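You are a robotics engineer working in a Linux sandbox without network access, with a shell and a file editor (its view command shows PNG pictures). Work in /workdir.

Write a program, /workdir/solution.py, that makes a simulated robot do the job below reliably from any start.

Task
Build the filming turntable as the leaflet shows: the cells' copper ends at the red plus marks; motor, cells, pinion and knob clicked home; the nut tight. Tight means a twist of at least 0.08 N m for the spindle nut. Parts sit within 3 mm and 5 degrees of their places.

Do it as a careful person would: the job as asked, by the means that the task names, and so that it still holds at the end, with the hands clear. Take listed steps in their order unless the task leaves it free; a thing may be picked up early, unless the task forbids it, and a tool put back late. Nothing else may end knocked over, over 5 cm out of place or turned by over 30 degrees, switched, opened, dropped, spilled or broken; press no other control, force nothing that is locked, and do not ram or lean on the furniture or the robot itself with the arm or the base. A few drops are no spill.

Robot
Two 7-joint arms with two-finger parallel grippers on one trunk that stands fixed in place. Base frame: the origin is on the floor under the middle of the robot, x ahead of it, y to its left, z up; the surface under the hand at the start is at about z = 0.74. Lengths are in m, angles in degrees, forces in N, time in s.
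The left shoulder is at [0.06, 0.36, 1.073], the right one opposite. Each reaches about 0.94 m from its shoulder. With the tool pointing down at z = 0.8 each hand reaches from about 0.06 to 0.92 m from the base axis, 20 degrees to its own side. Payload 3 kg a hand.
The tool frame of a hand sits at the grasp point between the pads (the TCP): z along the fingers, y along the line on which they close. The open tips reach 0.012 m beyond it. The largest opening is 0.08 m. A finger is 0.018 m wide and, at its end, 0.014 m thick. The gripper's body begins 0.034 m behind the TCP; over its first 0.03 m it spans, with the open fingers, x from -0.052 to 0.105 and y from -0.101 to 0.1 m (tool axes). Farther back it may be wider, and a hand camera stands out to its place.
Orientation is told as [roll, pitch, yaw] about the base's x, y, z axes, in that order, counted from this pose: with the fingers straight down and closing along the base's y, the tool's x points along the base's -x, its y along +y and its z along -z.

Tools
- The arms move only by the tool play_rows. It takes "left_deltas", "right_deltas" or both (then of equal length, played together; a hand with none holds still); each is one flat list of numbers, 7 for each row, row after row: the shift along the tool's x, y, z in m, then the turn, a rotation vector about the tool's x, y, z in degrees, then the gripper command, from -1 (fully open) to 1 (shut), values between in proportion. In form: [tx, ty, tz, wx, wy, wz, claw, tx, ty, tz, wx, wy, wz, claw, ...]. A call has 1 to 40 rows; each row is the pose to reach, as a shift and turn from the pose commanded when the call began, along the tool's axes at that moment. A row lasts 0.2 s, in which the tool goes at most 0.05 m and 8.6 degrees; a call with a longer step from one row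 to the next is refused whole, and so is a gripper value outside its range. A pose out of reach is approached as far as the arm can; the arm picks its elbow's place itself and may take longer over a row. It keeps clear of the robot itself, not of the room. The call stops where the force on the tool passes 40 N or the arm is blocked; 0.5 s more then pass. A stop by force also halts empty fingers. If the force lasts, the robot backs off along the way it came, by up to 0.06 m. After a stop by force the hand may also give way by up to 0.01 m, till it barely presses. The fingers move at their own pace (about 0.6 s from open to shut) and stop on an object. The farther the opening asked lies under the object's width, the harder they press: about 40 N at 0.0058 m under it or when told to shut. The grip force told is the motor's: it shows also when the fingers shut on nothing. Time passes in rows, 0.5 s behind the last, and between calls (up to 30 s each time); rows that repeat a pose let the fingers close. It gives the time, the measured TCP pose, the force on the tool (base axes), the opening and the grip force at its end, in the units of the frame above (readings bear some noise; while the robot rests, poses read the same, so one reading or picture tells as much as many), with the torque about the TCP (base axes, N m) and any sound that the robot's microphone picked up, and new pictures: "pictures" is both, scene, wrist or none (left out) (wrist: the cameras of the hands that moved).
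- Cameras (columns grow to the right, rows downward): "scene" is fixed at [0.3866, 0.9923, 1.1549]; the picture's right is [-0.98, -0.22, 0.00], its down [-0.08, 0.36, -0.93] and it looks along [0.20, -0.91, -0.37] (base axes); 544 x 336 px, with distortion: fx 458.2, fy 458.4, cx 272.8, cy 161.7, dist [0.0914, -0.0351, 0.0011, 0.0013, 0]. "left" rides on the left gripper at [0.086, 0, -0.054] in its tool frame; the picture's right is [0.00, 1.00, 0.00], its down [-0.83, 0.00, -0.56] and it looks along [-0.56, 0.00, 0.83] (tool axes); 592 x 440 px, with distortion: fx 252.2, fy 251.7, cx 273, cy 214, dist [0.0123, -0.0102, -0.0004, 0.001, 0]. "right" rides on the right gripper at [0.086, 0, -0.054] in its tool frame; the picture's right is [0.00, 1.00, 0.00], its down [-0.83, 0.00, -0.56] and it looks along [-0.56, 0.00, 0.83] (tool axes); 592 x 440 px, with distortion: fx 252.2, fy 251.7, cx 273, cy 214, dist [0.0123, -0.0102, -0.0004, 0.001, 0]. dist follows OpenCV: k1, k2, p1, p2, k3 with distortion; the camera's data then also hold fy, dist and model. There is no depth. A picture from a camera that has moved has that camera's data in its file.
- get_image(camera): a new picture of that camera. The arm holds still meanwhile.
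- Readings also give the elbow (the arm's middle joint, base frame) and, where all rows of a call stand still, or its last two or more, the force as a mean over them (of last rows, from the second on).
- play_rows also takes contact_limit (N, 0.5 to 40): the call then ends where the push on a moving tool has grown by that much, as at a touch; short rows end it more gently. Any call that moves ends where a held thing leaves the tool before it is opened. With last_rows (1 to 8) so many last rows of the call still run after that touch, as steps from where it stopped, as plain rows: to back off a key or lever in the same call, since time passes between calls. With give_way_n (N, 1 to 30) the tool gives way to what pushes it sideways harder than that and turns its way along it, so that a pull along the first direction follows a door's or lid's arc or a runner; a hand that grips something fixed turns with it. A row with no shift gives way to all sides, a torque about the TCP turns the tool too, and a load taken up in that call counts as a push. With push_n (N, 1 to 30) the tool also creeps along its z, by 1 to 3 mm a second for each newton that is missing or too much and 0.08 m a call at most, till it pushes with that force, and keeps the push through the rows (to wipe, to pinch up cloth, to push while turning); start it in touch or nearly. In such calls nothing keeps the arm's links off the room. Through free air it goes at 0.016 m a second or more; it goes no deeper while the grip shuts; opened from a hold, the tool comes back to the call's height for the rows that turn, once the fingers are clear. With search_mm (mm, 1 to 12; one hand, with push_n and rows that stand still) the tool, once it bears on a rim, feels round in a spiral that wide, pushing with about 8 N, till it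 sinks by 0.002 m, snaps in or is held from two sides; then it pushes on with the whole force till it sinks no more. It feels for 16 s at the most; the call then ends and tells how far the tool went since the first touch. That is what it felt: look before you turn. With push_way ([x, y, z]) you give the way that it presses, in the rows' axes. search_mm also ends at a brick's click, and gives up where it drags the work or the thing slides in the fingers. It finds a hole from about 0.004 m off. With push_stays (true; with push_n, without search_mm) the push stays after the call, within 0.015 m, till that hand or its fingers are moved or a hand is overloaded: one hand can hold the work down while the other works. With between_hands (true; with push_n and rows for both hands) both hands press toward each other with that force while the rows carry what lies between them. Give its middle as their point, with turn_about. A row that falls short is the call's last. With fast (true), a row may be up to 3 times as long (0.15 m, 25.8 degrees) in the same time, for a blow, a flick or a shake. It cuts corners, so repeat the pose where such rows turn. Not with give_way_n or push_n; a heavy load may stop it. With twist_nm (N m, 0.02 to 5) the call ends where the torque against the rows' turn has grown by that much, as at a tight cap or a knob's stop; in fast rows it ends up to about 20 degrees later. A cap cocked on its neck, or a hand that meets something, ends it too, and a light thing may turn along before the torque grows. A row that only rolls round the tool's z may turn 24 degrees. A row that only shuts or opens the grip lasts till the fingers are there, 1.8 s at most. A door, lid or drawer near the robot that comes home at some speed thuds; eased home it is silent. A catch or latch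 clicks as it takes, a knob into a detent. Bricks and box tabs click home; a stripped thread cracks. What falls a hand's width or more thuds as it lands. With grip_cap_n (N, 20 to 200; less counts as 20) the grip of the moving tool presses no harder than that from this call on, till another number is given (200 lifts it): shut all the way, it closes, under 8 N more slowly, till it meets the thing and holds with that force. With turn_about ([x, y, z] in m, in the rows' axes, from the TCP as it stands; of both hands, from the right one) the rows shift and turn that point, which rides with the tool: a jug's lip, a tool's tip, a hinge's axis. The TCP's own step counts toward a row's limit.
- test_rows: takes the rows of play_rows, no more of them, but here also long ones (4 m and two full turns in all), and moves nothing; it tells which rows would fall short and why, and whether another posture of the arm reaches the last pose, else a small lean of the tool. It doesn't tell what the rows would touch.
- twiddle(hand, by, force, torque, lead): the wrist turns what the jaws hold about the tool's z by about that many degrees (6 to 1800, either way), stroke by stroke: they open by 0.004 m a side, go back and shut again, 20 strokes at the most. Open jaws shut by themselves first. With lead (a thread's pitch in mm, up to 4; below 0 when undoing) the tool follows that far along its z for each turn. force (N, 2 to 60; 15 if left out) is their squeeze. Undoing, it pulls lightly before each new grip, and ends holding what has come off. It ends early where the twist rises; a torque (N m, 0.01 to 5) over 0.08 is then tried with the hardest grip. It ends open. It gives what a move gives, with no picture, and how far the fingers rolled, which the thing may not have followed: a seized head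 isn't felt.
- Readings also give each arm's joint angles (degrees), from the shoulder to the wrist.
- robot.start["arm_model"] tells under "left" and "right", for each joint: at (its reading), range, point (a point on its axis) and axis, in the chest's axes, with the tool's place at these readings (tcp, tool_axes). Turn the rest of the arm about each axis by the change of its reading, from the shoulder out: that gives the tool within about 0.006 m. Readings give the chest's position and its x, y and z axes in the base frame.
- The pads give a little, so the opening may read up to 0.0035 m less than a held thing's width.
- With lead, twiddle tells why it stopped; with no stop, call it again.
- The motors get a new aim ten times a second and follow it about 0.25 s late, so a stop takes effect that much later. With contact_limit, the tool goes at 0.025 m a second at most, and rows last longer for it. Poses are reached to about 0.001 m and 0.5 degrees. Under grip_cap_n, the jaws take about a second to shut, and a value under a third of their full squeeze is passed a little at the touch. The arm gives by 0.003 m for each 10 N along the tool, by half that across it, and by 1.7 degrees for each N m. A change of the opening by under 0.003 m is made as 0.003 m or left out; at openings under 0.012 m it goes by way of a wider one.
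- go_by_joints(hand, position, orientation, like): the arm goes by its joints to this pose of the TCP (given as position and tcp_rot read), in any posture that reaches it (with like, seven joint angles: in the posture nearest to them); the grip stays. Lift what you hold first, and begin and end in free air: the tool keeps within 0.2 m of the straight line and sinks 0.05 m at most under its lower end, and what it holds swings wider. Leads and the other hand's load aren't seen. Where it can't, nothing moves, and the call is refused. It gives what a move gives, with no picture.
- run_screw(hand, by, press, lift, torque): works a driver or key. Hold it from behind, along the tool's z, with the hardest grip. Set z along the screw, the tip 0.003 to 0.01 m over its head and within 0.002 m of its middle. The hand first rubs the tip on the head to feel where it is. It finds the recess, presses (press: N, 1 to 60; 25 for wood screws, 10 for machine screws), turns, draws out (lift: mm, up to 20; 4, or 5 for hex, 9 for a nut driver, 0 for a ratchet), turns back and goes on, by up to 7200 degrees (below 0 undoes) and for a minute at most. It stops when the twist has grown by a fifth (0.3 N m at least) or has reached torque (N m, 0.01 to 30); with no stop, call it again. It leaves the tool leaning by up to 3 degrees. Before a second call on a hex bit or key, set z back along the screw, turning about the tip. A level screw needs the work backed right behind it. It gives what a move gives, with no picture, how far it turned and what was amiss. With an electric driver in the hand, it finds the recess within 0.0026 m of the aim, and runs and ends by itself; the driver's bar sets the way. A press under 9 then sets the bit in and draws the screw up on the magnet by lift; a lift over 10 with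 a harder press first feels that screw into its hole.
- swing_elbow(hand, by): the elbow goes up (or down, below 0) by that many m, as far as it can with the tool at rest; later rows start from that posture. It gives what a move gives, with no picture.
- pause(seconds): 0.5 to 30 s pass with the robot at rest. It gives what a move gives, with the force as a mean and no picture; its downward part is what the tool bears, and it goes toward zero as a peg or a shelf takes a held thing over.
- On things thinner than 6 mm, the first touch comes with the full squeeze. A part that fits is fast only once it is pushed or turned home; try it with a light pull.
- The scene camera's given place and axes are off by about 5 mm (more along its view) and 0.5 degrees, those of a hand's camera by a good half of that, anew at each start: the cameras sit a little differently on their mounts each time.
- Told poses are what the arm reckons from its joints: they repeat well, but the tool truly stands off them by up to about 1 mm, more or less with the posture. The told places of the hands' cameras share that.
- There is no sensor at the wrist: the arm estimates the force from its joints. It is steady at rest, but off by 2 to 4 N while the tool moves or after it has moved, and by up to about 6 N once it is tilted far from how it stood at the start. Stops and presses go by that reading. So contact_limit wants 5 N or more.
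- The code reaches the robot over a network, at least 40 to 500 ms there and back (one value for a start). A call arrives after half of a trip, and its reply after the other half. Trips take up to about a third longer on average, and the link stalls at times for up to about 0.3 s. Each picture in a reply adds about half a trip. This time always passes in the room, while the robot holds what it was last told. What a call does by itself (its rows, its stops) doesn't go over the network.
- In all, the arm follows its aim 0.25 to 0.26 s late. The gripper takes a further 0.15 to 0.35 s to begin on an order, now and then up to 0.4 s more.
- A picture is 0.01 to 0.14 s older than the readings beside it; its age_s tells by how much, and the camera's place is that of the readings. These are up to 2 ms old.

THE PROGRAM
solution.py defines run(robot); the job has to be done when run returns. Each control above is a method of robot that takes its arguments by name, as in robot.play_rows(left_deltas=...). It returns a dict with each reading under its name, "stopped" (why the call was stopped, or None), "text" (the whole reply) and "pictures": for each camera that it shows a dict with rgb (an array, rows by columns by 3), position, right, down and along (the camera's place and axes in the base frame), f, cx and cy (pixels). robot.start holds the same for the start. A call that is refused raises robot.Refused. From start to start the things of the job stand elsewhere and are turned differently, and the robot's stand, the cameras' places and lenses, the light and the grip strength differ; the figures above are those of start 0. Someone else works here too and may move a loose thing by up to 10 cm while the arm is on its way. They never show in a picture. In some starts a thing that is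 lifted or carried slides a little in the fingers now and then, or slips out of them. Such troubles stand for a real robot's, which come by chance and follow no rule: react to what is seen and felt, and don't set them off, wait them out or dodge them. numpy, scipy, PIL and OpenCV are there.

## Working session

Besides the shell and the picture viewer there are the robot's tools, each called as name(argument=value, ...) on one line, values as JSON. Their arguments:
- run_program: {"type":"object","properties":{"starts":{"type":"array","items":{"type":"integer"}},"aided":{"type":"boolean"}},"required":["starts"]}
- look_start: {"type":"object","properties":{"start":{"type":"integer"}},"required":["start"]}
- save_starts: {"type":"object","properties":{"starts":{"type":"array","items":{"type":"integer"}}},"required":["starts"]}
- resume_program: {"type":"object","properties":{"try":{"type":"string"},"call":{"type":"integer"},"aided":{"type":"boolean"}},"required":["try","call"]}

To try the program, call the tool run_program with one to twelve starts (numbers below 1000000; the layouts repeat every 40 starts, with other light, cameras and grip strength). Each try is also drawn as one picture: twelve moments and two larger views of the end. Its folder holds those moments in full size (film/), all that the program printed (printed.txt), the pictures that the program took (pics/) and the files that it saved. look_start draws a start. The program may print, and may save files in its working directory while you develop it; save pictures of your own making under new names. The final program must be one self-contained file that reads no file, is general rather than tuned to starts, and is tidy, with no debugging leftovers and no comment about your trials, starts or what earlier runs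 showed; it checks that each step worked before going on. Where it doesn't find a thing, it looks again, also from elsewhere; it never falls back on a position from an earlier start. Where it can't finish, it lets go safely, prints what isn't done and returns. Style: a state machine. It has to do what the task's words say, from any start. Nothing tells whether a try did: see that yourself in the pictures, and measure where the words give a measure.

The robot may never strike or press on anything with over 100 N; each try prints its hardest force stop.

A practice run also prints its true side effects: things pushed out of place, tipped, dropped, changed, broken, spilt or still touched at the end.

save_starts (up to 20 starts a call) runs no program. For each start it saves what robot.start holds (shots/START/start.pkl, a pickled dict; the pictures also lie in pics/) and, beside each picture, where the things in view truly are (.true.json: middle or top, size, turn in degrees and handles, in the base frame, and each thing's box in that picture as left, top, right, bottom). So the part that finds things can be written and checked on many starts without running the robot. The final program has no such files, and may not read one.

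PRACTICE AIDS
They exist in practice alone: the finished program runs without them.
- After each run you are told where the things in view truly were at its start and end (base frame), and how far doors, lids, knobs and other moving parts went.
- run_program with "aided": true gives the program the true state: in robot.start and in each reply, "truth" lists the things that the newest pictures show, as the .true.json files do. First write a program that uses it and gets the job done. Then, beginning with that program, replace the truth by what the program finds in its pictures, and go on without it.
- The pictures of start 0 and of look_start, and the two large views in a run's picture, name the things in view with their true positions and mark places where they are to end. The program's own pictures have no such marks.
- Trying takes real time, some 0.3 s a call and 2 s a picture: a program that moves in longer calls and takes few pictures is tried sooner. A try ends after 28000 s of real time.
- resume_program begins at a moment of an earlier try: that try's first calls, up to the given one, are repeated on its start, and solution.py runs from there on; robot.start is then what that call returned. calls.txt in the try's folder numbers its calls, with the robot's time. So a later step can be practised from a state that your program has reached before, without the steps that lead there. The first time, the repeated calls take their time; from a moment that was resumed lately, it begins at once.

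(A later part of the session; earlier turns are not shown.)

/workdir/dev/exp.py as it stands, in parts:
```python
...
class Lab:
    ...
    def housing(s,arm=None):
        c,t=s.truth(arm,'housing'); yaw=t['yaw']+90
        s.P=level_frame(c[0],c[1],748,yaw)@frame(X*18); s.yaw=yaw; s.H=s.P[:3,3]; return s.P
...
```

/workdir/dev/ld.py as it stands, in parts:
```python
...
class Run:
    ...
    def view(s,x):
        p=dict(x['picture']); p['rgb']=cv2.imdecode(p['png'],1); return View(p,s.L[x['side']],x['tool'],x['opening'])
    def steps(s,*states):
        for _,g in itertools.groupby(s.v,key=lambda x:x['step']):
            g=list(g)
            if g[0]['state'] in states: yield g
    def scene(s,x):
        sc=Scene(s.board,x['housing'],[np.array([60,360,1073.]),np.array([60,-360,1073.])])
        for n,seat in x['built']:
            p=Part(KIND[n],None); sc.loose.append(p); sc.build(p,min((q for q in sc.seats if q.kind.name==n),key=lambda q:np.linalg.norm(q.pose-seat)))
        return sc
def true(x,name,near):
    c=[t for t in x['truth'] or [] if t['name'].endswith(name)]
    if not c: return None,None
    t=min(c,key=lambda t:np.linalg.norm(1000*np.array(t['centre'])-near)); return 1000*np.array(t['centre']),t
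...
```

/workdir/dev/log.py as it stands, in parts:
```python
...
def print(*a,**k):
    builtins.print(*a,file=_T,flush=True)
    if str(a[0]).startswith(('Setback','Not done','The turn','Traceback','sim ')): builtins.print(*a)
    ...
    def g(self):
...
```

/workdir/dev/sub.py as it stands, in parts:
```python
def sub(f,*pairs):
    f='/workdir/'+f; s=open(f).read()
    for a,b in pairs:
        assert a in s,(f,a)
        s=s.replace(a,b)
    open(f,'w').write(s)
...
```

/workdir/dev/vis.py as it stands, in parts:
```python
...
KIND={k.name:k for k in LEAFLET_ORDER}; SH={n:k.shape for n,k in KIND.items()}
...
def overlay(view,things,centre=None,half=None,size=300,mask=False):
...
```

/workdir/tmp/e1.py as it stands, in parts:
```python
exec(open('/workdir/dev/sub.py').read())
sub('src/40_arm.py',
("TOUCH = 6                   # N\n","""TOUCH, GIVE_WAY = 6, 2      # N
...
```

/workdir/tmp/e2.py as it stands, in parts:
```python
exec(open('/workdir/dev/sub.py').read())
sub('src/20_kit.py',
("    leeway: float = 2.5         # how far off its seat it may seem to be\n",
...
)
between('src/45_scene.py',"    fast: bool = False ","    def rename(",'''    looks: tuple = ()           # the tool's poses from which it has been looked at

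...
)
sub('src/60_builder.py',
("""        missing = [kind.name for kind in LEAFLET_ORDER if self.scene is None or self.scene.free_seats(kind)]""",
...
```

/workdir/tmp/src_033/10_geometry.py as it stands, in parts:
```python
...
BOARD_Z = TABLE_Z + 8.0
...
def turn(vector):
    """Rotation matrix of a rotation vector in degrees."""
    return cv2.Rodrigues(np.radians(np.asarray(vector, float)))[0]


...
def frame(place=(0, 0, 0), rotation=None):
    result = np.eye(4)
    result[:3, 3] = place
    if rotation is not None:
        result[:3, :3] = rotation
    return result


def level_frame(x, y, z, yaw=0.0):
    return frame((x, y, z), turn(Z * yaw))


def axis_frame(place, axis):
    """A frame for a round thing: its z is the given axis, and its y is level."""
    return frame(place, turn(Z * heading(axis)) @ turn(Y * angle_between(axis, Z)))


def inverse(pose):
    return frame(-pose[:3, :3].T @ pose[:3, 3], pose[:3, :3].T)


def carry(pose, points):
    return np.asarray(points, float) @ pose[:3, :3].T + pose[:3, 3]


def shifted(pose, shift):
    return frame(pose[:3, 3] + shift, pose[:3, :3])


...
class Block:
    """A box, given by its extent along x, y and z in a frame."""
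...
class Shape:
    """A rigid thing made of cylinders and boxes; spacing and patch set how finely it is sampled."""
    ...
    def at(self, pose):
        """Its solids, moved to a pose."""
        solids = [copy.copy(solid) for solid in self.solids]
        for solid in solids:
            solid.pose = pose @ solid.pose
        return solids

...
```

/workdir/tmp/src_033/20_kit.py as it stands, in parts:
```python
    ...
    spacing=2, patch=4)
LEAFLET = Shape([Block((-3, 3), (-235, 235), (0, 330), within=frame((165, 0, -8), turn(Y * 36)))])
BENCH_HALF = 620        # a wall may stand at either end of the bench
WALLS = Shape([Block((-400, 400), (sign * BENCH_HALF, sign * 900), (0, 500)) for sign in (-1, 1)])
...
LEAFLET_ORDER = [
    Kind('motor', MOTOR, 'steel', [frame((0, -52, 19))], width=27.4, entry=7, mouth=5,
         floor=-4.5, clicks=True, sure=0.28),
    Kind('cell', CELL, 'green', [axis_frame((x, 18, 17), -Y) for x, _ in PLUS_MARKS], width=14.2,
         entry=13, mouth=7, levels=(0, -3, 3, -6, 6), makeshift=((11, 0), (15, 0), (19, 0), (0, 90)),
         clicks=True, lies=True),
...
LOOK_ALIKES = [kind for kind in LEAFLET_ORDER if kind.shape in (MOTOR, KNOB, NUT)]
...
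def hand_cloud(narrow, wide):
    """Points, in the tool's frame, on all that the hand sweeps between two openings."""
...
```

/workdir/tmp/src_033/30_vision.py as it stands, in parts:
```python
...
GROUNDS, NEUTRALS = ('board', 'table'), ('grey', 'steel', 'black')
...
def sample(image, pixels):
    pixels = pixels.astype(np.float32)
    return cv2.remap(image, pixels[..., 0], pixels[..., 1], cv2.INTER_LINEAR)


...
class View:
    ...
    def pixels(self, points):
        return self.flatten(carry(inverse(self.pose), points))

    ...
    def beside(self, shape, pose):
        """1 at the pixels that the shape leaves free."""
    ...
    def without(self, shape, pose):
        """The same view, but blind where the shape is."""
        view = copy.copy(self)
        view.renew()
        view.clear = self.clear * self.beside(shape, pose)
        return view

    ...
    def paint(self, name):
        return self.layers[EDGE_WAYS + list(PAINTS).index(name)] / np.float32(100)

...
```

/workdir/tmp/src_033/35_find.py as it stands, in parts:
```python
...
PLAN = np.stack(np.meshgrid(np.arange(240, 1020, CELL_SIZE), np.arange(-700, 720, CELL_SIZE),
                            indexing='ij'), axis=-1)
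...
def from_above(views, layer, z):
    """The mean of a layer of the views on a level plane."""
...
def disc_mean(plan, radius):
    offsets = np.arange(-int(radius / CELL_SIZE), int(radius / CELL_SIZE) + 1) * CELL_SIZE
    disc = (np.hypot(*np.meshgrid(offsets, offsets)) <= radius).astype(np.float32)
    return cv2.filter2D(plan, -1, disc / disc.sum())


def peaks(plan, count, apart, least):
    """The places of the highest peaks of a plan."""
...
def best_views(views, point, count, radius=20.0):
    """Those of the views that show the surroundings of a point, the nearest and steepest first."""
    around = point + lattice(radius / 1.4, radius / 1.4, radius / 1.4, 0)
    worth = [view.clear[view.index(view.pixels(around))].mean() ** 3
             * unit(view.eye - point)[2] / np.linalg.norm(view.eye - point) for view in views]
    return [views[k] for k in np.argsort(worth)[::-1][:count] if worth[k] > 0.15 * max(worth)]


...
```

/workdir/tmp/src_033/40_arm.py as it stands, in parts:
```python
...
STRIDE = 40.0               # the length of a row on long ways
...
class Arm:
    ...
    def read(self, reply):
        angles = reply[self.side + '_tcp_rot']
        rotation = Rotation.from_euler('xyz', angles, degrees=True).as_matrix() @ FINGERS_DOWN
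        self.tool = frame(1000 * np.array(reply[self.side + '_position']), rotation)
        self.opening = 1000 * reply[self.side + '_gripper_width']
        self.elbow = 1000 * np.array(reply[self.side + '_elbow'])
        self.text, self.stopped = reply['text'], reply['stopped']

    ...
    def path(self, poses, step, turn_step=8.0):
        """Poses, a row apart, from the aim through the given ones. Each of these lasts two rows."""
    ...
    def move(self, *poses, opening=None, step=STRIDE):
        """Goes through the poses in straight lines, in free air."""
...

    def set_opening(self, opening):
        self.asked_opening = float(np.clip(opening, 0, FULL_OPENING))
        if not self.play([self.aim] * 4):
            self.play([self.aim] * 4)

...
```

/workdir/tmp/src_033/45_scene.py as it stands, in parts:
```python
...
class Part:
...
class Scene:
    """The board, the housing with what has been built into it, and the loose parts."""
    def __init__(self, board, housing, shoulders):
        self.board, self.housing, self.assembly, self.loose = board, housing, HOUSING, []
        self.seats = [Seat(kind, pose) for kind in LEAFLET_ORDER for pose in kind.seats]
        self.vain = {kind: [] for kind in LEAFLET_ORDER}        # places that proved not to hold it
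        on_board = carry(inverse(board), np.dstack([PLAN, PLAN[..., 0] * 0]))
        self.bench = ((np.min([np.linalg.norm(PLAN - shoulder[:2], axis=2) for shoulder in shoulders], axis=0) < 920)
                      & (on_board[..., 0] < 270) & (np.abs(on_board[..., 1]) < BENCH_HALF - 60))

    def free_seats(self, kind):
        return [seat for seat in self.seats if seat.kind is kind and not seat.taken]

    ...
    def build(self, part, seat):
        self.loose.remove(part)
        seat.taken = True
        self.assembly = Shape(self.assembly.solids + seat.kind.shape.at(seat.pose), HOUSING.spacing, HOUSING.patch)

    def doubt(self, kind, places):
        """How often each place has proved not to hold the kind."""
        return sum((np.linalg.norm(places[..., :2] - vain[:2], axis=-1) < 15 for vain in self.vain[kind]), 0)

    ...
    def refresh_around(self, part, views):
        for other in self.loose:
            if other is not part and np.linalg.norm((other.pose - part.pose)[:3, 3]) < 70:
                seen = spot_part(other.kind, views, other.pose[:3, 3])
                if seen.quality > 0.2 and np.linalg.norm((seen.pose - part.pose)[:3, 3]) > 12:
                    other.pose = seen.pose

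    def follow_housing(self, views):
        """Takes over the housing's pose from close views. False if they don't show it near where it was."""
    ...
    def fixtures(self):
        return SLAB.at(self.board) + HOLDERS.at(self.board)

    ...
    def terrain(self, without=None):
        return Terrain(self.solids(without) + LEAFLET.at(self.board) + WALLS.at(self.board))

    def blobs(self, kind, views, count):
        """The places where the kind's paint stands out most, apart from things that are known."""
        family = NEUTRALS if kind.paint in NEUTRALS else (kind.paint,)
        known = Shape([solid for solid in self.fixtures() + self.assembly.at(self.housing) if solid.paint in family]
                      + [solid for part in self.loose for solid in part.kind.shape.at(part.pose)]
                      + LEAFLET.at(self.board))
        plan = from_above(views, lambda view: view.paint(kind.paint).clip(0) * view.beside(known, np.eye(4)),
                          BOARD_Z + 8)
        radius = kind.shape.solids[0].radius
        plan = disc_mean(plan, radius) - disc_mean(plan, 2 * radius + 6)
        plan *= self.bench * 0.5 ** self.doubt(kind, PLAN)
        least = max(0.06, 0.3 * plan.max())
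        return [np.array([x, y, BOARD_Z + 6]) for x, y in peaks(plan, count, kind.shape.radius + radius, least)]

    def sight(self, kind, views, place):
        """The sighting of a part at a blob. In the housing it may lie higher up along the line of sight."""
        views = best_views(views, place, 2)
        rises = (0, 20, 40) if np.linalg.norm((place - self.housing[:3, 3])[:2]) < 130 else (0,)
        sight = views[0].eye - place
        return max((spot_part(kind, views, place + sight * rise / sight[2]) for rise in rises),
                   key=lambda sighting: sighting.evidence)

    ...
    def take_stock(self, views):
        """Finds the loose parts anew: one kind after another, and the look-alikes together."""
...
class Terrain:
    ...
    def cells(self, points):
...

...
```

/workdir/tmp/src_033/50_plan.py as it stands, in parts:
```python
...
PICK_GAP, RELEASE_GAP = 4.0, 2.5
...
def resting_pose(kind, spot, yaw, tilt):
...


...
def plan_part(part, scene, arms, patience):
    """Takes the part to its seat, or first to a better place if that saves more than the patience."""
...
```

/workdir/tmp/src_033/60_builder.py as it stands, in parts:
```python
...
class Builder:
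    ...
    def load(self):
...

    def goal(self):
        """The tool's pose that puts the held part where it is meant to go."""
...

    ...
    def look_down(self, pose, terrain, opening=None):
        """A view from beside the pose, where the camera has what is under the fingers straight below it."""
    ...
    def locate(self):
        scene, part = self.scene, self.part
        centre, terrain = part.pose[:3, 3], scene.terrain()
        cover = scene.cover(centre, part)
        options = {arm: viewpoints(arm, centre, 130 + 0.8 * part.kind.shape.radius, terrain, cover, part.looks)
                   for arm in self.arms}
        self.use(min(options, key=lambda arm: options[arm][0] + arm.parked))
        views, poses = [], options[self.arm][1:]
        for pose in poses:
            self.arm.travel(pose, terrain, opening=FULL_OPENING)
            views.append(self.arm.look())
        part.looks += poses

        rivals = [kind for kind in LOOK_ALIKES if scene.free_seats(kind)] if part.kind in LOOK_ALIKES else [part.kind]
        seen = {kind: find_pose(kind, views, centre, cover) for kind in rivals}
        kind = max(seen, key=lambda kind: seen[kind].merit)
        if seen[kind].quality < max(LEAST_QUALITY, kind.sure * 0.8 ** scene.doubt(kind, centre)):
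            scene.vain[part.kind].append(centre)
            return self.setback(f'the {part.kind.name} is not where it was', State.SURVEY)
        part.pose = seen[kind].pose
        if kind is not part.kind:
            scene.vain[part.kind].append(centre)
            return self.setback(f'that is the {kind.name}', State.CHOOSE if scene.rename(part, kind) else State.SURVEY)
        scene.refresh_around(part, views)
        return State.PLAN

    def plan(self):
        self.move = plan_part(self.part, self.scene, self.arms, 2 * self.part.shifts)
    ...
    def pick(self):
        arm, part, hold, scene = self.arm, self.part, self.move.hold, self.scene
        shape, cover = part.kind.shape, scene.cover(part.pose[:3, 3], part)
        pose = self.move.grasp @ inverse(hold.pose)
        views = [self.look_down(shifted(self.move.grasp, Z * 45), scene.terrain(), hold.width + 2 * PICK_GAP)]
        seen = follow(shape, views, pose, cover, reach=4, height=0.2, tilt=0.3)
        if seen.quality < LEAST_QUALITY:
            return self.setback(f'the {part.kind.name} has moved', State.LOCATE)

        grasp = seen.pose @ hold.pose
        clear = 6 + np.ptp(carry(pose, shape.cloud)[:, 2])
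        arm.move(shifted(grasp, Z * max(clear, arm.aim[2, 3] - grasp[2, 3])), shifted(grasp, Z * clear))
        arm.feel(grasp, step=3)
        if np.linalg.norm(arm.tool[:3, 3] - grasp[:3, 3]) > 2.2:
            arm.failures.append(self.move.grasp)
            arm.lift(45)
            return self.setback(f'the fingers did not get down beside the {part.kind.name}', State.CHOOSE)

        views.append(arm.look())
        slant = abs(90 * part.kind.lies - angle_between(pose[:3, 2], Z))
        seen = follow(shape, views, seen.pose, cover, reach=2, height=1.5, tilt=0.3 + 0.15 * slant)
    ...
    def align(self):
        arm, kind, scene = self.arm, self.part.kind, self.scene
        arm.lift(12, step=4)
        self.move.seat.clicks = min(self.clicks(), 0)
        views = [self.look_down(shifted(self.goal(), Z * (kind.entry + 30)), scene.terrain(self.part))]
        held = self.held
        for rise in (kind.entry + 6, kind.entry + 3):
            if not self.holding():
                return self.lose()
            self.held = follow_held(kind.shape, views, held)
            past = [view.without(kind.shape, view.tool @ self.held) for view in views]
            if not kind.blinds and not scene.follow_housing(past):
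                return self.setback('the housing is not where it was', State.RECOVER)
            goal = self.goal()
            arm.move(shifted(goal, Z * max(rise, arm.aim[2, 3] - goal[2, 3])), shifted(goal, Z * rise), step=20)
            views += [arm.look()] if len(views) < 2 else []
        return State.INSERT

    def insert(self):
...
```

```bash
cd /workdir && cat dev/log.py tmp/drops.py dev/ld.py dev/sub.py dev/build.sh
```

```text
import pickle,time,traceback
np.set_printoptions(precision=1,suppress=True,linewidth=220)
import builtins
_T=open('trace.txt','w')
def print(*a,**k):
    builtins.print(*a,file=_T,flush=True)
    if str(a[0]).startswith(('Setback','Not done','The turn','Traceback','sim ')): builtins.print(*a)
LOG=[]; CALLS=[]; NOW=dict(t=0,b=None,state=None,truth=None,calls=0)
_call=Arm.call
def _logged_call(self,name,**kw):
    try: r=_call(self,name,**kw)
    except self.robot.Refused as e: print('       REFUSED',name,e); raise
    NOW['t']=r['time_s']; NOW['calls']+=1; self.force=np.array(r.get(self.side+'_mean force') or r[self.side+'_ft_force'])
    CALLS.append((self.side,name,kw,r['time_s'],self.tool,r[self.side+'_joint angles'],self.elbow,self.opening,self.stopped,self.force,r[self.side+'_torque'],NOW['state']))
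    if name=='swing_elbow' and not self.stopped: return r
    extra=[l for l in self.text.split('\n') if l.startswith(('heard','fingers rolled')) or 'first touch' in l or 'out of reach' in l]
    special={k:v for k,v in kw.items() if k in('push_n','search_mm','contact_limit','twist_nm','by')}
    if extra or self.stopped or special:
        b=NOW['b']; rise=' rise %.1f'%b.rise() if b.held is not None else ''
        st=(self.stopped or '').split('): ')[-1].split(';')[0].replace('the force on the tool changed by as much as was asked','touch')
        print('      ',special,rise,'F',self.force,'w %.1f'%self.opening,st,*extra)
    return r
Arm.call=_logged_call
def _look(self):
    r=self.robot.get_image(camera=self.side); p=r['pictures'][self.side]; b=NOW['b']; NOW['truth']=r.get('truth'); NOW['calls']+=1
    self.listen(r)
    if 'heard' in r['text']: print('       IMAGE',[l for l in r['text'].split('\n') if l.startswith('heard')])
    q={k:v for k,v in p.items() if k!='rgb'}; q['png']=cv2.imencode('.png',p['rgb'])[1]
    LOG.append(dict(picture=q,side=self.side,tool=self.tool,opening=self.opening,truth=r.get('truth'),state=NOW['state'],step=NOW['step'],t=NOW['t'],
        kind=b.part.kind.name if b.part else None,held=b.held,part=b.part.pose if b.part else None,housing=b.scene.housing if b.scene else None,
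        built=[(s.kind.name,s.pose) for s in b.scene.seats if s.taken] if b.scene else [],place=b.move.place if b.move else None,hold=b.move.hold.pose if b.move else None))
    return View(p,self.lens,self.tool,self.opening)
Arm.look=_look
_follow=follow; _rate=rate
def follow(shape,views,pose,*a,**k):
    s=_follow(shape,views,pose,*a,**k)
    if NOW['state']=='CHECK': NOW['b'].seen=s,pose
    return s
def rate(shape,*a,**k):
    s=_rate(shape,*a,**k); sc=NOW['b'].scene
    if sc and shape is sc.assembly: sc.quality=s.quality
    return s
def _true(name,near):
    c=[t for t in NOW['truth'] or [] if t['name'].endswith(name)]
    if c:
        t=min(c,key=lambda t:np.linalg.norm(1000*np.array(t['centre'])-near)); return 1000*np.array(t['centre']),t
    return None,None
def _report(b,state,nxt):
    p=b.part; s=''
    if state is State.SURVEY and b.scene:
        s='H %s yaw %.1f board %s '%(b.scene.housing[:3,3],heading(b.scene.housing[:3,0]),b.scene.board[:2,3])+' '.join('%s%s'%(q.kind.name[:3],q.pose[:2,3].round().astype(int)) for q in b.scene.loose)
        if NOW['truth'] is not None:
            T=[t for x in LOG[-16:] for t in x['truth']]; NOW['truth']=T
            s+='\n        errors '+' '.join('%s %.0f'%(q.kind.name[:3],np.linalg.norm(_true(q.kind.name,q.pose[:3,3])[0]-q.pose[:3,3])) for q in b.scene.loose if _true(q.kind.name,q.pose[:3,3])[0] is not None)
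    if state is State.LOCATE:
        s='%s tilt %.0f yaw %.0f'%(p.pose[:3,3],angle_between(p.pose[:3,2],Z),heading(p.pose[:3,2])); c,t=_true(p.kind.name,p.pose[:3,3])
        if t: s+='  err %s true tilt %s yaw %s'%(p.pose[:3,3]-c,t['tilt'],t['yaw'])
    if state is State.PLAN and b.move:
        m=b.move; s='%s cost %.1f lean %.0f/%.0f %s w %.0f in hand %s'%(m.arm.side,m.cost,angle_between(m.grasp[:3,2],-Z),angle_between((m.place@m.hold.pose)[:3,2],-Z),'seat' if m.seat is not None else 'STAGE',m.hold.width,inverse(m.hold.pose)[:3,3])
    if state in(State.PICK,State.ALIGN) and b.held is not None:
        s='held %s pitch %.1f w %.1f'%(b.held[:3,3],turn_vector(swing(inverse(b.move.hold.pose)[:3,2],b.held[:3,2]))[1],b.arm.opening); c,t=_true(p.kind.name,b.arm.tool[:3,3])
        if t: s+=' true %s'%carry(inverse(LOG[-1]['tool']),c)
    if state in(State.ALIGN,State.CHECK):
        H=b.scene.housing; s+=' H %s yaw %.1f q %.2f'%(H[:3,3],heading(H[:3,0]),getattr(b.scene,'quality',0)); c,t=_true('housing',H[:3,3])
        if t:
            TH=level_frame(c[0],c[1],748,t['yaw']+90)@frame(X*18); s+=' true %s %s'%(TH[:2,3],t['yaw']+90); c,t=_true(p.kind.name,b.arm.tool[:3,3])
            if t and b.held is not None:
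                T=inverse(H)@LOG[-1]['tool']; s+=' REL %s tilt %s'%(T[:3,:3].T@((T@b.held)[:3,3]-carry(inverse(TH),c)),t['tilt'])
    if state is State.CHECK and hasattr(b,'seen'):
        seen,meant=b.seen; s+=' | off %s ang %.1f q %.2f'%(seen.pose[:3,3]-meant[:3,3],angle_between(seen.pose[:3,2],meant[:3,2]),seen.quality); c,t=_true(p.kind.name,meant[:3,3])
        if t: s+=' true off %s tilt %s'%(c-meant[:3,3],t['tilt'])
    if s or state is not State.CHOOSE: print('%4.0f c%d %s %s %s'%(NOW['t'],NOW['calls'],state.name,p.kind.name if p else '',s))
def _wrap(state):
    f=getattr(Builder,state.name.lower())
    def g(self):
        NOW['state']=state.name; NOW['step']=NOW.get('step',0)+1
        try: nxt=f(self)
        except Mishap:
            print('%4.0f c%d %s %s MISHAP at %s elbow %s'%(NOW['t'],NOW['calls'],state.name,self.part.kind.name if self.part else '',self.arm.tool[:3,3],self.arm.elbow)); raise
        except Exception:
            print(traceback.format_exc()); raise
        try: _report(self,state,nxt)
        except Exception: print(traceback.format_exc())
        if STOP_AFTER and self.scene and any(s.kind.name==STOP_AFTER and s.taken for s in self.scene.seats) and nxt is State.CHOOSE: return State.FINISH
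        return nxt
    setattr(Builder,state.name.lower(),g)
STOP_AFTER=None
for _s in State:
    if _s is not State.DONE: _wrap(_s)
def run(robot):
    b=NOW['b']=Builder(robot); t0=time.process_time()
    try: b.run()
    except Exception: print(traceback.format_exc())
    import resource
    print('sim %.0f s, cpu %.0f s, rss %d MB, elbow out %s'%(NOW['t'],time.process_time()-t0,resource.getrusage(0).ru_maxrss/1024,[int(a.wall+20-max(c[6][1]*a.sign for c in CALLS if c[0]==a.side)) for a in b.arms]))
    pickle.dump(dict(views=LOG,calls=CALLS,lens={a.side:(a.lens.error,a.lens.white) for a in b.arms},board=b.scene.board if b.scene else None),open('log.pkl','wb'))

_move=Arm.move; DROP={}
def _dropping(self,*poses,opening=None,step=STRIDE):
    b=NOW['b']
    if 'rng' not in DROP:
        DROP['rng']=rng=np.random.default_rng(int(abs(b.robot.start['left_position'][0]*1e5+b.robot.start['pictures']['left']['f']*100)))
        DROP['kinds']=set(rng.choice([k.name for k in LEAFLET_ORDER],4,replace=False))
    if NOW['state']=='ALIGN' and step==STRIDE and b.held is not None and b.part.kind.name in DROP['kinds']:
        DROP['kinds'].remove(b.part.kind.name)
        rows=list(self.path(poses,step)); k=max(1,int(len(rows)*DROP['rng'].uniform(0.25,1.0)))
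        self.play(rows[:k]); self.set_opening(self.opening+9); self.set_opening(0)
        print('Setback: FORCED DROP',b.part.kind.name,carry(inverse(b.scene.housing),self.tool[:3,3]))
        raise Mishap('held thing left the tool')
    return _move(self,*poses,opening=opening,step=step)
Arm.move=_dropping
exec(open('/workdir/dev/vis.py').read())
class Run:
    def __init__(s,d):
        s.name=d.rstrip('/').split('/')[-1]; D=pickle.load(open(d+'/log.pkl','rb')); s.v=D['views']; s.board=D['board']; s.L={}
        for k,(e,w) in D['lens'].items(): s.L[k]=Lens(); s.L[k].error,s.L[k].white=e,w
    def view(s,x):
        p=dict(x['picture']); p['rgb']=cv2.imdecode(p['png'],1); return View(p,s.L[x['side']],x['tool'],x['opening'])
    def steps(s,*states):
        for _,g in itertools.groupby(s.v,key=lambda x:x['step']):
            g=list(g)
            if g[0]['state'] in states: yield g
    def scene(s,x):
        sc=Scene(s.board,x['housing'],[np.array([60,360,1073.]),np.array([60,-360,1073.])])
        for n,seat in x['built']:
            p=Part(KIND[n],None); sc.loose.append(p); sc.build(p,min((q for q in sc.seats if q.kind.name==n),key=lambda q:np.linalg.norm(q.pose-seat)))
        return sc
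def true(x,name,near):
    c=[t for t in x['truth'] or [] if t['name'].endswith(name)]
    if not c: return None,None
    t=min(c,key=lambda t:np.linalg.norm(1000*np.array(t['centre'])-near)); return 1000*np.array(t['centre']),t
def true_housing(x):
    c,t=true(x,'housing',0)
    return None if c is None else level_frame(c[0],c[1],748,t['yaw']+90)@frame(X*18)
def sub(f,*pairs):
    f='/workdir/'+f; s=open(f).read()
    for a,b in pairs:
        assert a in s,(f,a)
        s=s.replace(a,b)
    open(f,'w').write(s)
def between(f,a,b,new):
    f='/workdir/'+f; s=open(f).read(); i=s.index(a); j=s.index(b,i+1) if b else len(s)
    open(f,'w').write(s[:i]+new+s[j:])
#!/bin/bash
cd /workdir; cat src/*.py "$@" > solution.py; python3 -c "import ast;ast.parse(open('solution.py').read())"
```

```bash
cd /workdir && cat tmp/inside.py | head -50; cat tmp/slips.py | head -30; cat dev/vis.py; grep -n "Setback\|SURVEY" runs/033_start97/trace.txt | cut -c1-330 | head -50
```

```text
exec(open('/workdir/dev/ld.py').read())
for d in sys.argv[1:]:
    r=Run(d); done={}
    for g in r.steps('SURVEY'):
        x=g[-1]
        if x['housing'] is None or len(g)!=8: continue
        H=x['housing']; names=[n for n,_ in x['built']]
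        views=None
        for n in ('motor','knob','nut','plinth','platter'):
            T=[true(y,n,0) for y in g]; T=[t for t in T if t[0] is not None]
            if not T or np.linalg.norm((T[0][0]-H[:3,3])[:2])>130 or done.get(n,0)>1: continue
            if n in('motor','knob') and 'platter' in names or n=='motor' and 'pinion' in names or n=='nut' and 'plinth' in names or n=='platter' and 'nut' in names: continue
            views=views or [r.view(y) for y in g]
            sc=r.scene(dict(x,built=[b for b in x['built'] if b[0]!=n])); t0=time.time(); P=sc.search_housing(KIND[n],views); done[n]=done.get(n,0)+1
            print(r.name,int(x['t']),n,'err',P[:3,3]-T[0][0],'tilt %.0f'%angle_between(P[:3,2],Z),'%.1fs'%(time.time()-t0))
import pickle,glob,sys,numpy as np
np.set_printoptions(precision=0,suppress=True,linewidth=220)
for f in sys.argv[1:]:
    D=pickle.load(open(f,'rb')); C=D.get('calls',[])
    for i,c in enumerate(C):
        if c[8] and 'held thing' in c[8] and c[-1] in('ALIGN','SET_DOWN') :
            j=max(k for k in range(i) if C[k][-1]=='PICK')
            after=[x for x in D['views'] if x['t']>c[3]][:14]; kind=after[0]['kind'] if after else None
            T=[t for x in after for t in x['truth'] or [] if t['name'].endswith(kind)]
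            t=min(T,key=lambda t:np.linalg.norm(1000*np.array(t['centre'])-c[4][:3,3])) if T else {}
            print(f.split('/')[1],kind,c[-1],'after %.1f s'%(c[3]-C[j][3]),'from',C[j][4][:3,3],'at',c[4][:3,3],'landed',t.get('centre'),t.get('tilt'),'H',after[0]['housing'][:2,3])
import sys,glob,pickle,time; sys.path.insert(0,'/workdir/dev')
exec(''.join(open(f).read() for f in sorted(glob.glob('/workdir/src/*.py'))))
from util import grid
np.set_printoptions(precision=2,suppress=True,linewidth=200)
RUNS=sorted(glob.glob('/workdir/runs/*/data.pkl'))
KIND={k.name:k for k in LEAFLET_ORDER}; SH={n:k.shape for n,k in KIND.items()}
def loadrun(f,cal=False):
    d=pickle.load(open(f,'rb')); L={'left':Lens(),'right':Lens()}
    if cal:
        for s,(e,w) in pickle.load(open(f.replace('data.pkl','cal.pkl'),'rb'))['lens'].items(): L[s].error,L[s].white=e,w
    for x in d: x['view']=View(x['picture'],L[x['side']],x['tool'],x['opening']); del x['picture']
    return d,L
def truth(d,name):
    for x in d:
        for t in x['truth']:
            if name in t['name']: return np.array(t['centre'])*1000,t
def overlay(view,things,centre=None,half=None,size=300,mask=False):
    if centre is None: c=np.array([view.size[0]/2,view.size[1]/2]); half=view.size[0]/2
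    else: c=view.pixels(np.array(centre)); half=half*view.focal[0]/carry(inverse(view.pose),centre)[2]
    k=size/(2*half); h=size if centre is not None else int(size*view.size[1]/view.size[0])
    M=np.array([[-k,0,size/2+k*c[0]],[0,-k,h/2+k*c[1]]])
    img=view.image*(0.6+0.4*view.clear[...,None]) if mask else view.image
    im=cv2.warpAffine(img,M,(size,h),flags=cv2.INTER_CUBIC)
    im=(im*min(2.0,235/max(np.percentile(im,99),1))).clip(0,255).astype(np.uint8)
    for shape,pose in things:
        p,_=shape.edges(carry(inverse(pose),view.eye))
        for q in view.pixels(carry(pose,p))@M[:,:2].T+M[:,2]:
            if abs(q).max()<5000: cv2.circle(im,(int(q[0]*16),int(q[1]*16)),10,(255,255,0),-1,cv2.LINE_AA,4)
    return im
1:  70 c41 SURVEY  H [675.5  -4.4 748. ] yaw -0.1 board [704.5  -5. ] pla[767 349] pli[ 748 -214] lar[ 795 -330] cel[551 220] cel[594 207] sma[ 633 -127] rol[770 149] rol[807  69] rol[731 113] pin[ 669 -156] nut[ 829 -240] mot[ 582 -149] kno[ 624 -366]
8:Setback: FORCED DROP motor [ 11.1  -3.7 113.9]
10:Setback: held thing left the tool
12: 142 c80 SURVEY motor H [674.6  -5.  747.6] yaw 0.0 board [704.5  -5. ] pla[767 348] pli[ 748 -214] lar[ 794 -329] cel[550 222] cel[597 209] sma[ 633 -128] rol[769 149] rol[807  69] rol[731 113] pin[ 670 -155] nut[ 829 -241] kno[ 624 -366] mot[675 -55]
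15:Setback: no way to take the motor
17:Setback: that is the nut
19:Setback: that is the nut
21: 221 c118 SURVEY nut H [674.7  -4.8 747.5] yaw 0.1 board [704.5  -5. ] pla[767 347] pli[ 748 -214] lar[ 794 -329] cel[551 220] cel[595 208] sma[ 633 -128] rol[807  69] rol[770 148] rol[731 113] pin[ 670 -155] kno[ 624 -366] nut[ 829 -240] mot[750  -5]
23:Setback: the motor is not where it was
25: 270 c145 SURVEY motor H [674.7  -4.9 747.7] yaw 0.0 board [704.5  -5. ] pla[767 348] pli[ 748 -214] lar[ 794 -329] cel[547 222] cel[596 209] sma[ 633 -127] rol[770 149] rol[807  69] rol[731 113] pin[ 670 -155] kno[ 623 -366] nut[ 829 -240] mot[747  22]
27:Setback: that is the nut
29: 320 c172 SURVEY nut H [675.   -5.  747.6] yaw 0.1 board [704.5  -5. ] pla[767 349] pli[ 748 -215] lar[ 795 -330] cel[551 220] cel[595 209] sma[ 633 -129] rol[731 113] rol[807  69] rol[771 148] pin[ 670 -156] kno[ 624 -366] nut[ 830 -241] mot[261 407]
31:Setback: the motor is not where it was
33: 375 c203 SURVEY motor H [674.8  -4.9 747.4] yaw 0.1 board [704.5  -5. ] pla[767 349] pli[ 748 -214] lar[ 794 -329] cel[547 221] cel[593 207] sma[ 633 -127] rol[769 149] rol[732 113] rol[807  69] pin[ 671 -155] kno[ 625 -367] nut[847 329] mot[750 -20]
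35:Setback: that is the knob
37:Setback: that is the knob
39: 432 c235 SURVEY knob H [674.6  -5.3 747.8] yaw 0.0 board [704.5  -5. ] pla[767 348] pli[ 748 -215] lar[ 794 -329] cel[548 220] cel[597 209] sma[ 633 -127] rol[770 148] rol[807  69] rol[731 113] pin[ 670 -155] nut[ 829 -241] kno[ 623 -366] mot[ 857 -393]
41:Setback: that is the knob
43: 478 c262 SURVEY knob H [674.9  -5.1 747.6] yaw -0.0 board [704.5  -5. ] pla[767 349] pli[ 748 -214] lar[ 794 -329] cel[595 209] cel[553 221] sma[ 633 -128] rol[731 113] rol[807  68] rol[770 148] pin[ 670 -155] nut[ 829 -240] mot[258 203] kno[270  11]
45:Setback: the motor is not where it was
47: 528 c291 SURVEY motor H [674.5  -4.9 747.4] yaw 0.1 board [704.5  -5. ] pla[767 349] pli[ 747 -215] lar[ 794 -329] cel[547 222] cel[596 209] sma[ 633 -128] rol[769 149] rol[731 113] rol[807  69] pin[ 669 -156] kno[ 625 -366] nut[843 327] mot[740  37]
49:Setback: the motor is not where it was
51: 572 c315 SURVEY motor H [674.6  -4.8 747.9] yaw 0.2 board [704.5  -5. ] pla[767 347] pli[ 748 -214] lar[ 795 -329] cel[551 221] cel[597 210] sma[ 632 -127] rol[807  69] rol[769 149] rol[730 113] pin[ 670 -155] nut[ 830 -240] kno[ 623 -367] mot[673 -55]
54:Setback: no way to take the motor
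56:Setback: that is the nut
58: 630 c345 SURVEY nut H [674.8  -5.  747.7] yaw 0.1 board [704.5  -5. ] pla[767 349] pli[ 748 -214] lar[ 795 -329] cel[553 220] cel[595 208] sma[ 633 -127] rol[770 148] rol[731 113] rol[807  69] pin[ 670 -155] kno[ 258 -575] nut[ 829 -240] mot[267 565]
62:Setback: the right hand did not get there: out of reach
```

```bash
cd /workdir && cat > tmp/b97.py <<'E'
exec(open('/workdir/dev/ld.py').read())
r=Run('runs/033_start97'); G=[g for g in r.steps('SURVEY') if len(g)==8]; g=G[0]
views=[r.view(x) for x in g]; sc=r.scene(g[-1]); 
T=[true(y,'motor',0) for y in g]; print([t[0] for t in T]); c=[t[0] for t in T if t[0] is not None][0]
print(carry(inverse(sc.board),c))
ims=[overlay(v,[],c,60) for v in best_views(views,c,3)]
sc.take_stock(views); sc.loose=[p for p in sc.loose if p.kind not in LOOK_ALIKES]
kind=KIND['motor']; family=NEUTRALS
known = Shape([solid for solid in sc.fixtures() + sc.assembly.at(sc.housing) if solid.paint in family]+ [solid for part in sc.loose for solid in part.kind.shape.at(part.pose)]+ LEAFLET.at(sc.board))
plan = from_above(views, lambda view: view.paint(kind.paint).clip(0) * view.beside(known, np.eye(4)),BOARD_Z + 8)
radius=13.7; p2=disc_mean(plan, radius) - disc_mean(plan, 2 * radius + 6)
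for q in peaks(p2*sc.bench,8,32,0.01): print(q,p2[tuple(((q-PLAN[0,0])/2).astype(int))])
cv2.imwrite('tmp/a.png',np.vstack([np.hstack(ims)[:,:,::-1][:,:710] if len(ims)>2 else np.zeros((10,710,3),np.uint8),np.dstack([(plan*255).clip(0,255).astype(np.uint8)]*3)]))
E
python3 tmp/b97.py
```

```text
[array([ 868., -199.,  758.]), array([ 868., -199.,  758.]), array([ 868., -199.,  758.]), array([ 868., -199.,  758.]), array([ 868., -199.,  758.]), array([ 868., -199.,  758.]), array([ 868., -199.,  758.]), array([ 868., -199.,  758.])]
[ 163.39 -194.13   10.  ]
[ 832. -240.] 0.6391759
[ 626. -368.] 0.4555571
[ 860. -344.] 0.11418186
[ 856. -394.] 0.10956447
[544. 356.] 0.09786994
[860. 382.] 0.09407474
[ 858. -294.] 0.08501279
[862. 256.] 0.08076624
```

View /workdir/tmp/a.png

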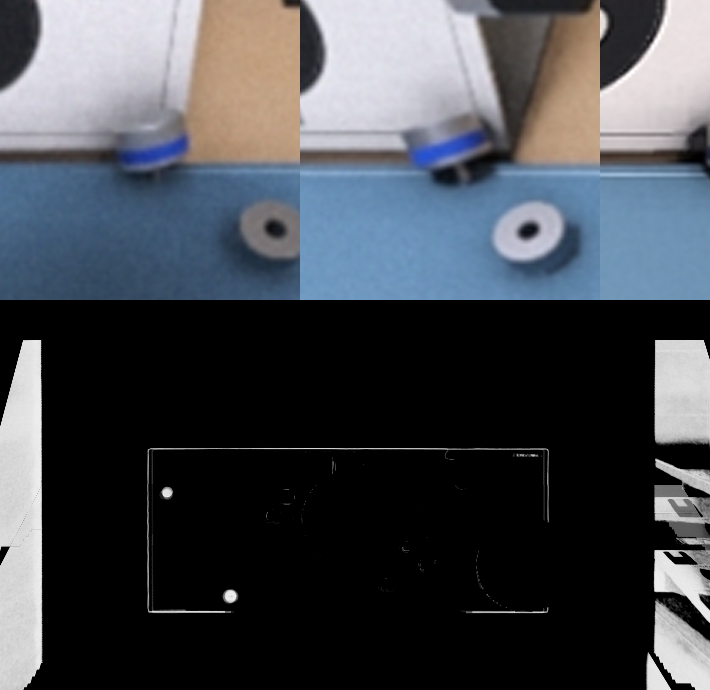

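```bash
cd /workdir && cat > tmp/b97b.py <<'E'
exec(open('/workdir/dev/ld.py').read())
r=Run('runs/033_start97'); G=[g for g in r.steps('SURVEY') if len(g)==8]; g=G[0]
views=[r.view(x) for x in g]; sc=r.scene(g[-1])
L=sc.board@frame((165, 0, -8), turn(Y * 36))
ys,zs=np.meshgrid(np.arange(250,-250,-0.5),np.arange(130,-20,-0.5))
P=carry(L,np.dstack([0*ys-3,ys,zs]))
tot=0;w=1e-9
for v in views:
    px=v.pixels(P); s=sample(v.clear,px)/np.linalg.norm(v.eye-P,axis=2)**8*1e18; tot=tot+s[...,None]*sample(v.image,px); w=w+s
im=(tot/w[...,None]).clip(0,255).astype(np.uint8)[:,:,::-1].copy()
for z in (0,20,40,60): cv2.putText(im,'-%d'%z,(0,int((130-z)*2)+4),0,0.4,(0,0,255))
cv2.imwrite('tmp/a.png',im)
E
python3 tmp/b97b.py; python3 tmp/slips.py runs/02[1-9]*/log.pkl runs/031*/log.pkl
```

```text
023_start47 motor ALIGN after 2.9 s from [477. 149. 765.] at [495. 133. 799.] landed [0.517, 0.1, 0.762] 90 H [625.  -6.]
023_start49 roller SET_DOWN after 3.3 s from [850. -30. 766.] at [829. -42. 830.] landed [0.84, -0.035, 0.756] 0 H [676. -54.]
027_start71 cell ALIGN after 3.9 s from [646. 263. 765.] at [639. 169. 836.] landed [0.631, 0.114, 0.785] 9 H [675.  94.]
028_start56 knob ALIGN after 4.5 s from [ 525. -322.  763.] at [579.   3. 826.] landed [0.587, 0.046, 0.817] 0 H [624.  44.]
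028_start77 roller SET_DOWN after 7.4 s from [874. -54. 763.] at [ 620. -121.  782.] landed [0.62, -0.121, 0.756] 0 H [725.  47.]
029_start57 cell SET_DOWN after 2.6 s from [600. 212. 761.] at [599. 202. 794.] landed [0.599, 0.211, 0.755] 63 H [674.  -5.]
029_start69 small gear ALIGN after 3.7 s from [ 528. -106.  760.] at [618.  20. 846.] landed [0.627, 0.03, 0.823] 1 H [674.  95.]
029_start69 roller SET_DOWN after 3.4 s from [828.  12. 763.] at [798.  10. 821.] landed [0.797, 0.017, 0.756] 157 H [675.  96.]
```

View /workdir/tmp/a.png

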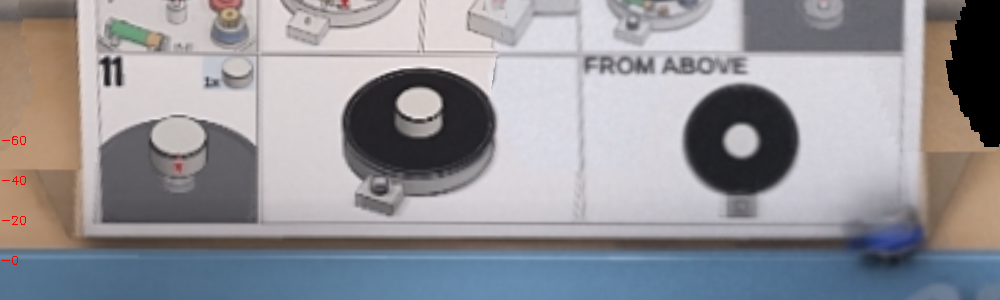

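```bash
cd /workdir && cat > tmp/ed.py <<'E'
import sys; sys.path.insert(0,'/workdir/dev')
from sub import *
sub('src/40_arm.py',
('''    def set_opening(self, opening):''','''    def come_over(self, pose, terrain, cloud, step=STRIDE):
        """From nearby, goes level till it is above the pose, higher up if something is in the way, and down."""
        above = shifted(pose, Z * max(self.aim[2, 3] - pose[2, 3], 0))
        gaps = terrain.gaps(np.array([self.aim, *self.path([above], 4)]), cloud)[:, 2]
        lift = np.clip(5 - gaps.min(), 0, 100) if np.linalg.norm((above - self.aim)[:2, 3]) > 8 else 0
        corners = [shifted(self.aim, Z * lift)] if lift else []
        self.move(*corners, shifted(above, Z * lift), pose, step=step)

    def set_opening(self, opening):'''))
sub('src/60_builder.py',
('''        arm.move(shifted(grasp, Z * max(clear, arm.aim[2, 3] - grasp[2, 3])), shifted(grasp, Z * clear))
''','''        arm.come_over(shifted(grasp, Z * clear), terrain, hand_cloud(hold.width, opening))
'''),
('''        views = [self.look_down(shifted(self.move.grasp, Z * 45), scene.terrain(), hold.width + 2 * PICK_GAP)]
''','''        terrain, opening = scene.terrain(), hold.width + 2 * PICK_GAP
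        views = [self.look_down(shifted(self.move.grasp, Z * 45), terrain, opening)]
'''),
('''        views = [self.look_down(shifted(self.goal(), Z * (kind.entry + 30)), scene.terrain(self.part))]
        held = self.held
''','''        held, width, terrain = self.held, self.move.hold.width, scene.terrain(self.part)
        views = [self.look_down(shifted(self.goal(), Z * (kind.entry + 30)), terrain)]
'''),
('''            goal = self.goal()
            arm.move(shifted(goal, Z * max(rise, arm.aim[2, 3] - goal[2, 3])), shifted(goal, Z * rise), step=20)
''','''            cloud = np.vstack([hand_cloud(width, width), self.load()])
            arm.come_over(shifted(self.goal(), Z * rise), terrain, cloud, step=20)
'''),
('''        scene.refresh_around(part, views)
''','''        scene.refresh_around(part, views)
        if scene.in_housing(centre) and not kind.blinds:
            scene.follow_housing([view.without(kind.shape, part.pose) for view in views])
'''))
sub('src/45_scene.py',
('''        rises = (0, 20, 40) if np.linalg.norm((place - self.housing[:3, 3])[:2]) < 130 else (0,)
''','''        rises = (0, 20, 40) if self.in_housing(place) else (0,)
'''),
('''    def doubt(self, kind, places):''','''    def in_housing(self, place):
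        return np.linalg.norm((place - self.housing[:3, 3])[:2]) < 130

    def doubt(self, kind, places):'''),
('''        known = Shape([solid for solid in self.fixtures() + self.assembly.at(self.housing) if solid.paint in family]
                      + [solid for part in self.loose for solid in part.kind.shape.at(part.pose)]
                      + LEAFLET.at(self.board))
''','''        fixed = self.fixtures() + self.assembly.at(self.housing) + LEAFLET.at(self.board)
        known = Shape([solid for solid in fixed if solid.paint in (*family, 'many')]
                      + [solid for part in self.loose for solid in part.kind.shape.at(part.pose)])
'''),
('''                      & (on_board[..., 0] < 270) & (np.abs(on_board[..., 1]) < BENCH_HALF - 60))''',
 '''                      & (PLAN[..., 0] > 300) & (on_board[..., 0] < 270) & (np.abs(on_board[..., 1]) < BENCH_HALF - 60))'''))
sub('src/20_kit.py',
('''LEAFLET = Shape([Block((-3, 3), (-235, 235), (0, 330), within=frame((165, 0, -8), turn(Y * 36)))])
''','''LEAFLET = Shape([Block((-3, 3), (-235, 235), zs, paint, within=frame((165, 0, -8), turn(Y * 36)))
                 for zs, paint in (((0, 70), 'grey'), ((70, 330), 'many'))])
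'''))
E
python3 tmp/ed.py && cat > tmp/tight.py <<'E'
exec(open('/workdir/dev/ld.py').read())
if len(sys.argv)>2: exec(open(sys.argv[2]).read())
class FA(Arm):
    def __init__(s,side):
        s.side=side; s.sign=1 if side=='left' else -1; s.shoulder=np.array([60,360*s.sign,1073.]); s.wall=620; s.failures=[]; s.parked=False
arms=[FA('right'),FA('left')]
rng=np.random.default_rng(0); N=int(sys.argv[1])
def stage(kind,H):
    sc=Scene(level_frame(H[0,3]+30,H[1,3],748),H,[a.shoulder for a in arms])
    for seat in sc.seats:
        if seat.kind is kind and rng.random()<1/len(sc.free_seats(kind)): break
        p=Part(seat.kind,None); sc.loose.append(p); sc.build(p,seat)
    return sc
res={}
for kind in LEAFLET_ORDER[:7]:
    out=[]; t0=time.time()
    for n in range(N):
        H=level_frame(rng.choice([625,675,725]),rng.uniform(-100,100),748); sc=stage(kind,H); T=sc.terrain()
        tilt=90 if kind.lies else rng.choice([0,180] if kind.name.endswith('gear') else [0,90,180])
        for _ in range(3000):
            xy=rng.uniform(-86,86,2)
            if np.linalg.norm(xy)>80: continue
            P=shifted(resting_pose(kind,H[:2,3]+xy,rng.uniform(0,360),tilt),Z*6)
            pts=carry(P,kind.shape.cloud); c=T.cells(pts)
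            if (pts[:,2]-T.heights[c[:,0],c[:,1]]).min()>-0.5: break
        else: continue
        if kind.reversible and P[2,2]<-0.5: P=axis_frame(P[:3,3],Z)
        part=Part(kind,P); sc.loose.append(part); m=plan_part(part,sc,arms,0)
        out.append((tilt,None if m is None else round(m.cost),xy.round()))
    print(kind.name,'no way %d of %d'%(sum(o[1] is None for o in out),len(out)),'%.1fs each'%((time.time()-t0)/N),[(o[0],*o[2].astype(int).tolist()) for o in out if o[1] is None],flush=True)
E
timeout 560 python3 tmp/tight.py 16
```

```text
motor no way 9 of 16 1.2s each [(np.int64(90), -7, 44), (np.int64(90), 40, 20), (np.int64(0), 13, -18), (np.int64(180), 34, -63), (np.int64(0), 21, -15), (np.int64(180), 31, -23), (np.int64(90), 21, 16), (np.int64(0), 19, -20), (np.int64(0), 38, -61)]
cell no way 8 of 16 4.2s each [(90, 68, -7), (90, -21, 36), (90, 38, -17), (90, -50, 19), (90, -21, -30), (90, 66, 9), (90, 63, 3), (90, -27, 56)]
pinion no way 7 of 16 0.6s each [(np.int64(180), -40, -23), (np.int64(0), -33, -22), (np.int64(0), 27, 18), (np.int64(90), 21, 7), (np.int64(90), 14, -13), (np.int64(0), -22, 66), (np.int64(90), -6, -23)]
small gear no way 11 of 16 1.1s each [(np.int64(180), -16, 15), (np.int64(180), -15, 47), (np.int64(180), 31, -60), (np.int64(180), -31, -21), (np.int64(180), -30, -44), (np.int64(0), -28, 59), (np.int64(180), -8, 23), (np.int64(180), -26, 58), (np.int64(0), 70, 13), (np.int64(180), 20, 18), (np.int64(0), -29, 59)]
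large gear no way 0 of 2 0.2s each []
roller no way 16 of 16 5.1s each [(90, -45, 56), (90, 51, -19), (90, -35, -21), (90, -61, 16), (90, 37, 60), (90, 27, 43), (90, -31, 50), (90, -65, 23), (90, 32, 68), (90, -21, 41), (90, 52, -18), (90, -27, 64), (90, 34, 63), (90, 63, 14), (90, -32, -30), (90, 32, 65)]
knob no way 16 of 16 1.5s each [(np.int64(90), -70, 20), (np.int64(0), -27, 59), (np.int64(180), -71, 18), (np.int64(90), -67, 37), (np.int64(0), -71, -8), (np.int64(0), -67, 10), (np.int64(90), 67, 7), (np.int64(0), 74, 12), (np.int64(180), -39, -62), (np.int64(90), 12, 51), (np.int64(90), -11, 44), (np.int64(90), 38, 59), (np.int64(180), -28, 53), (np.int64(90), -19, 40), (np.int64(0), -29, -68), (np.int64(0), -21, 60)]
```

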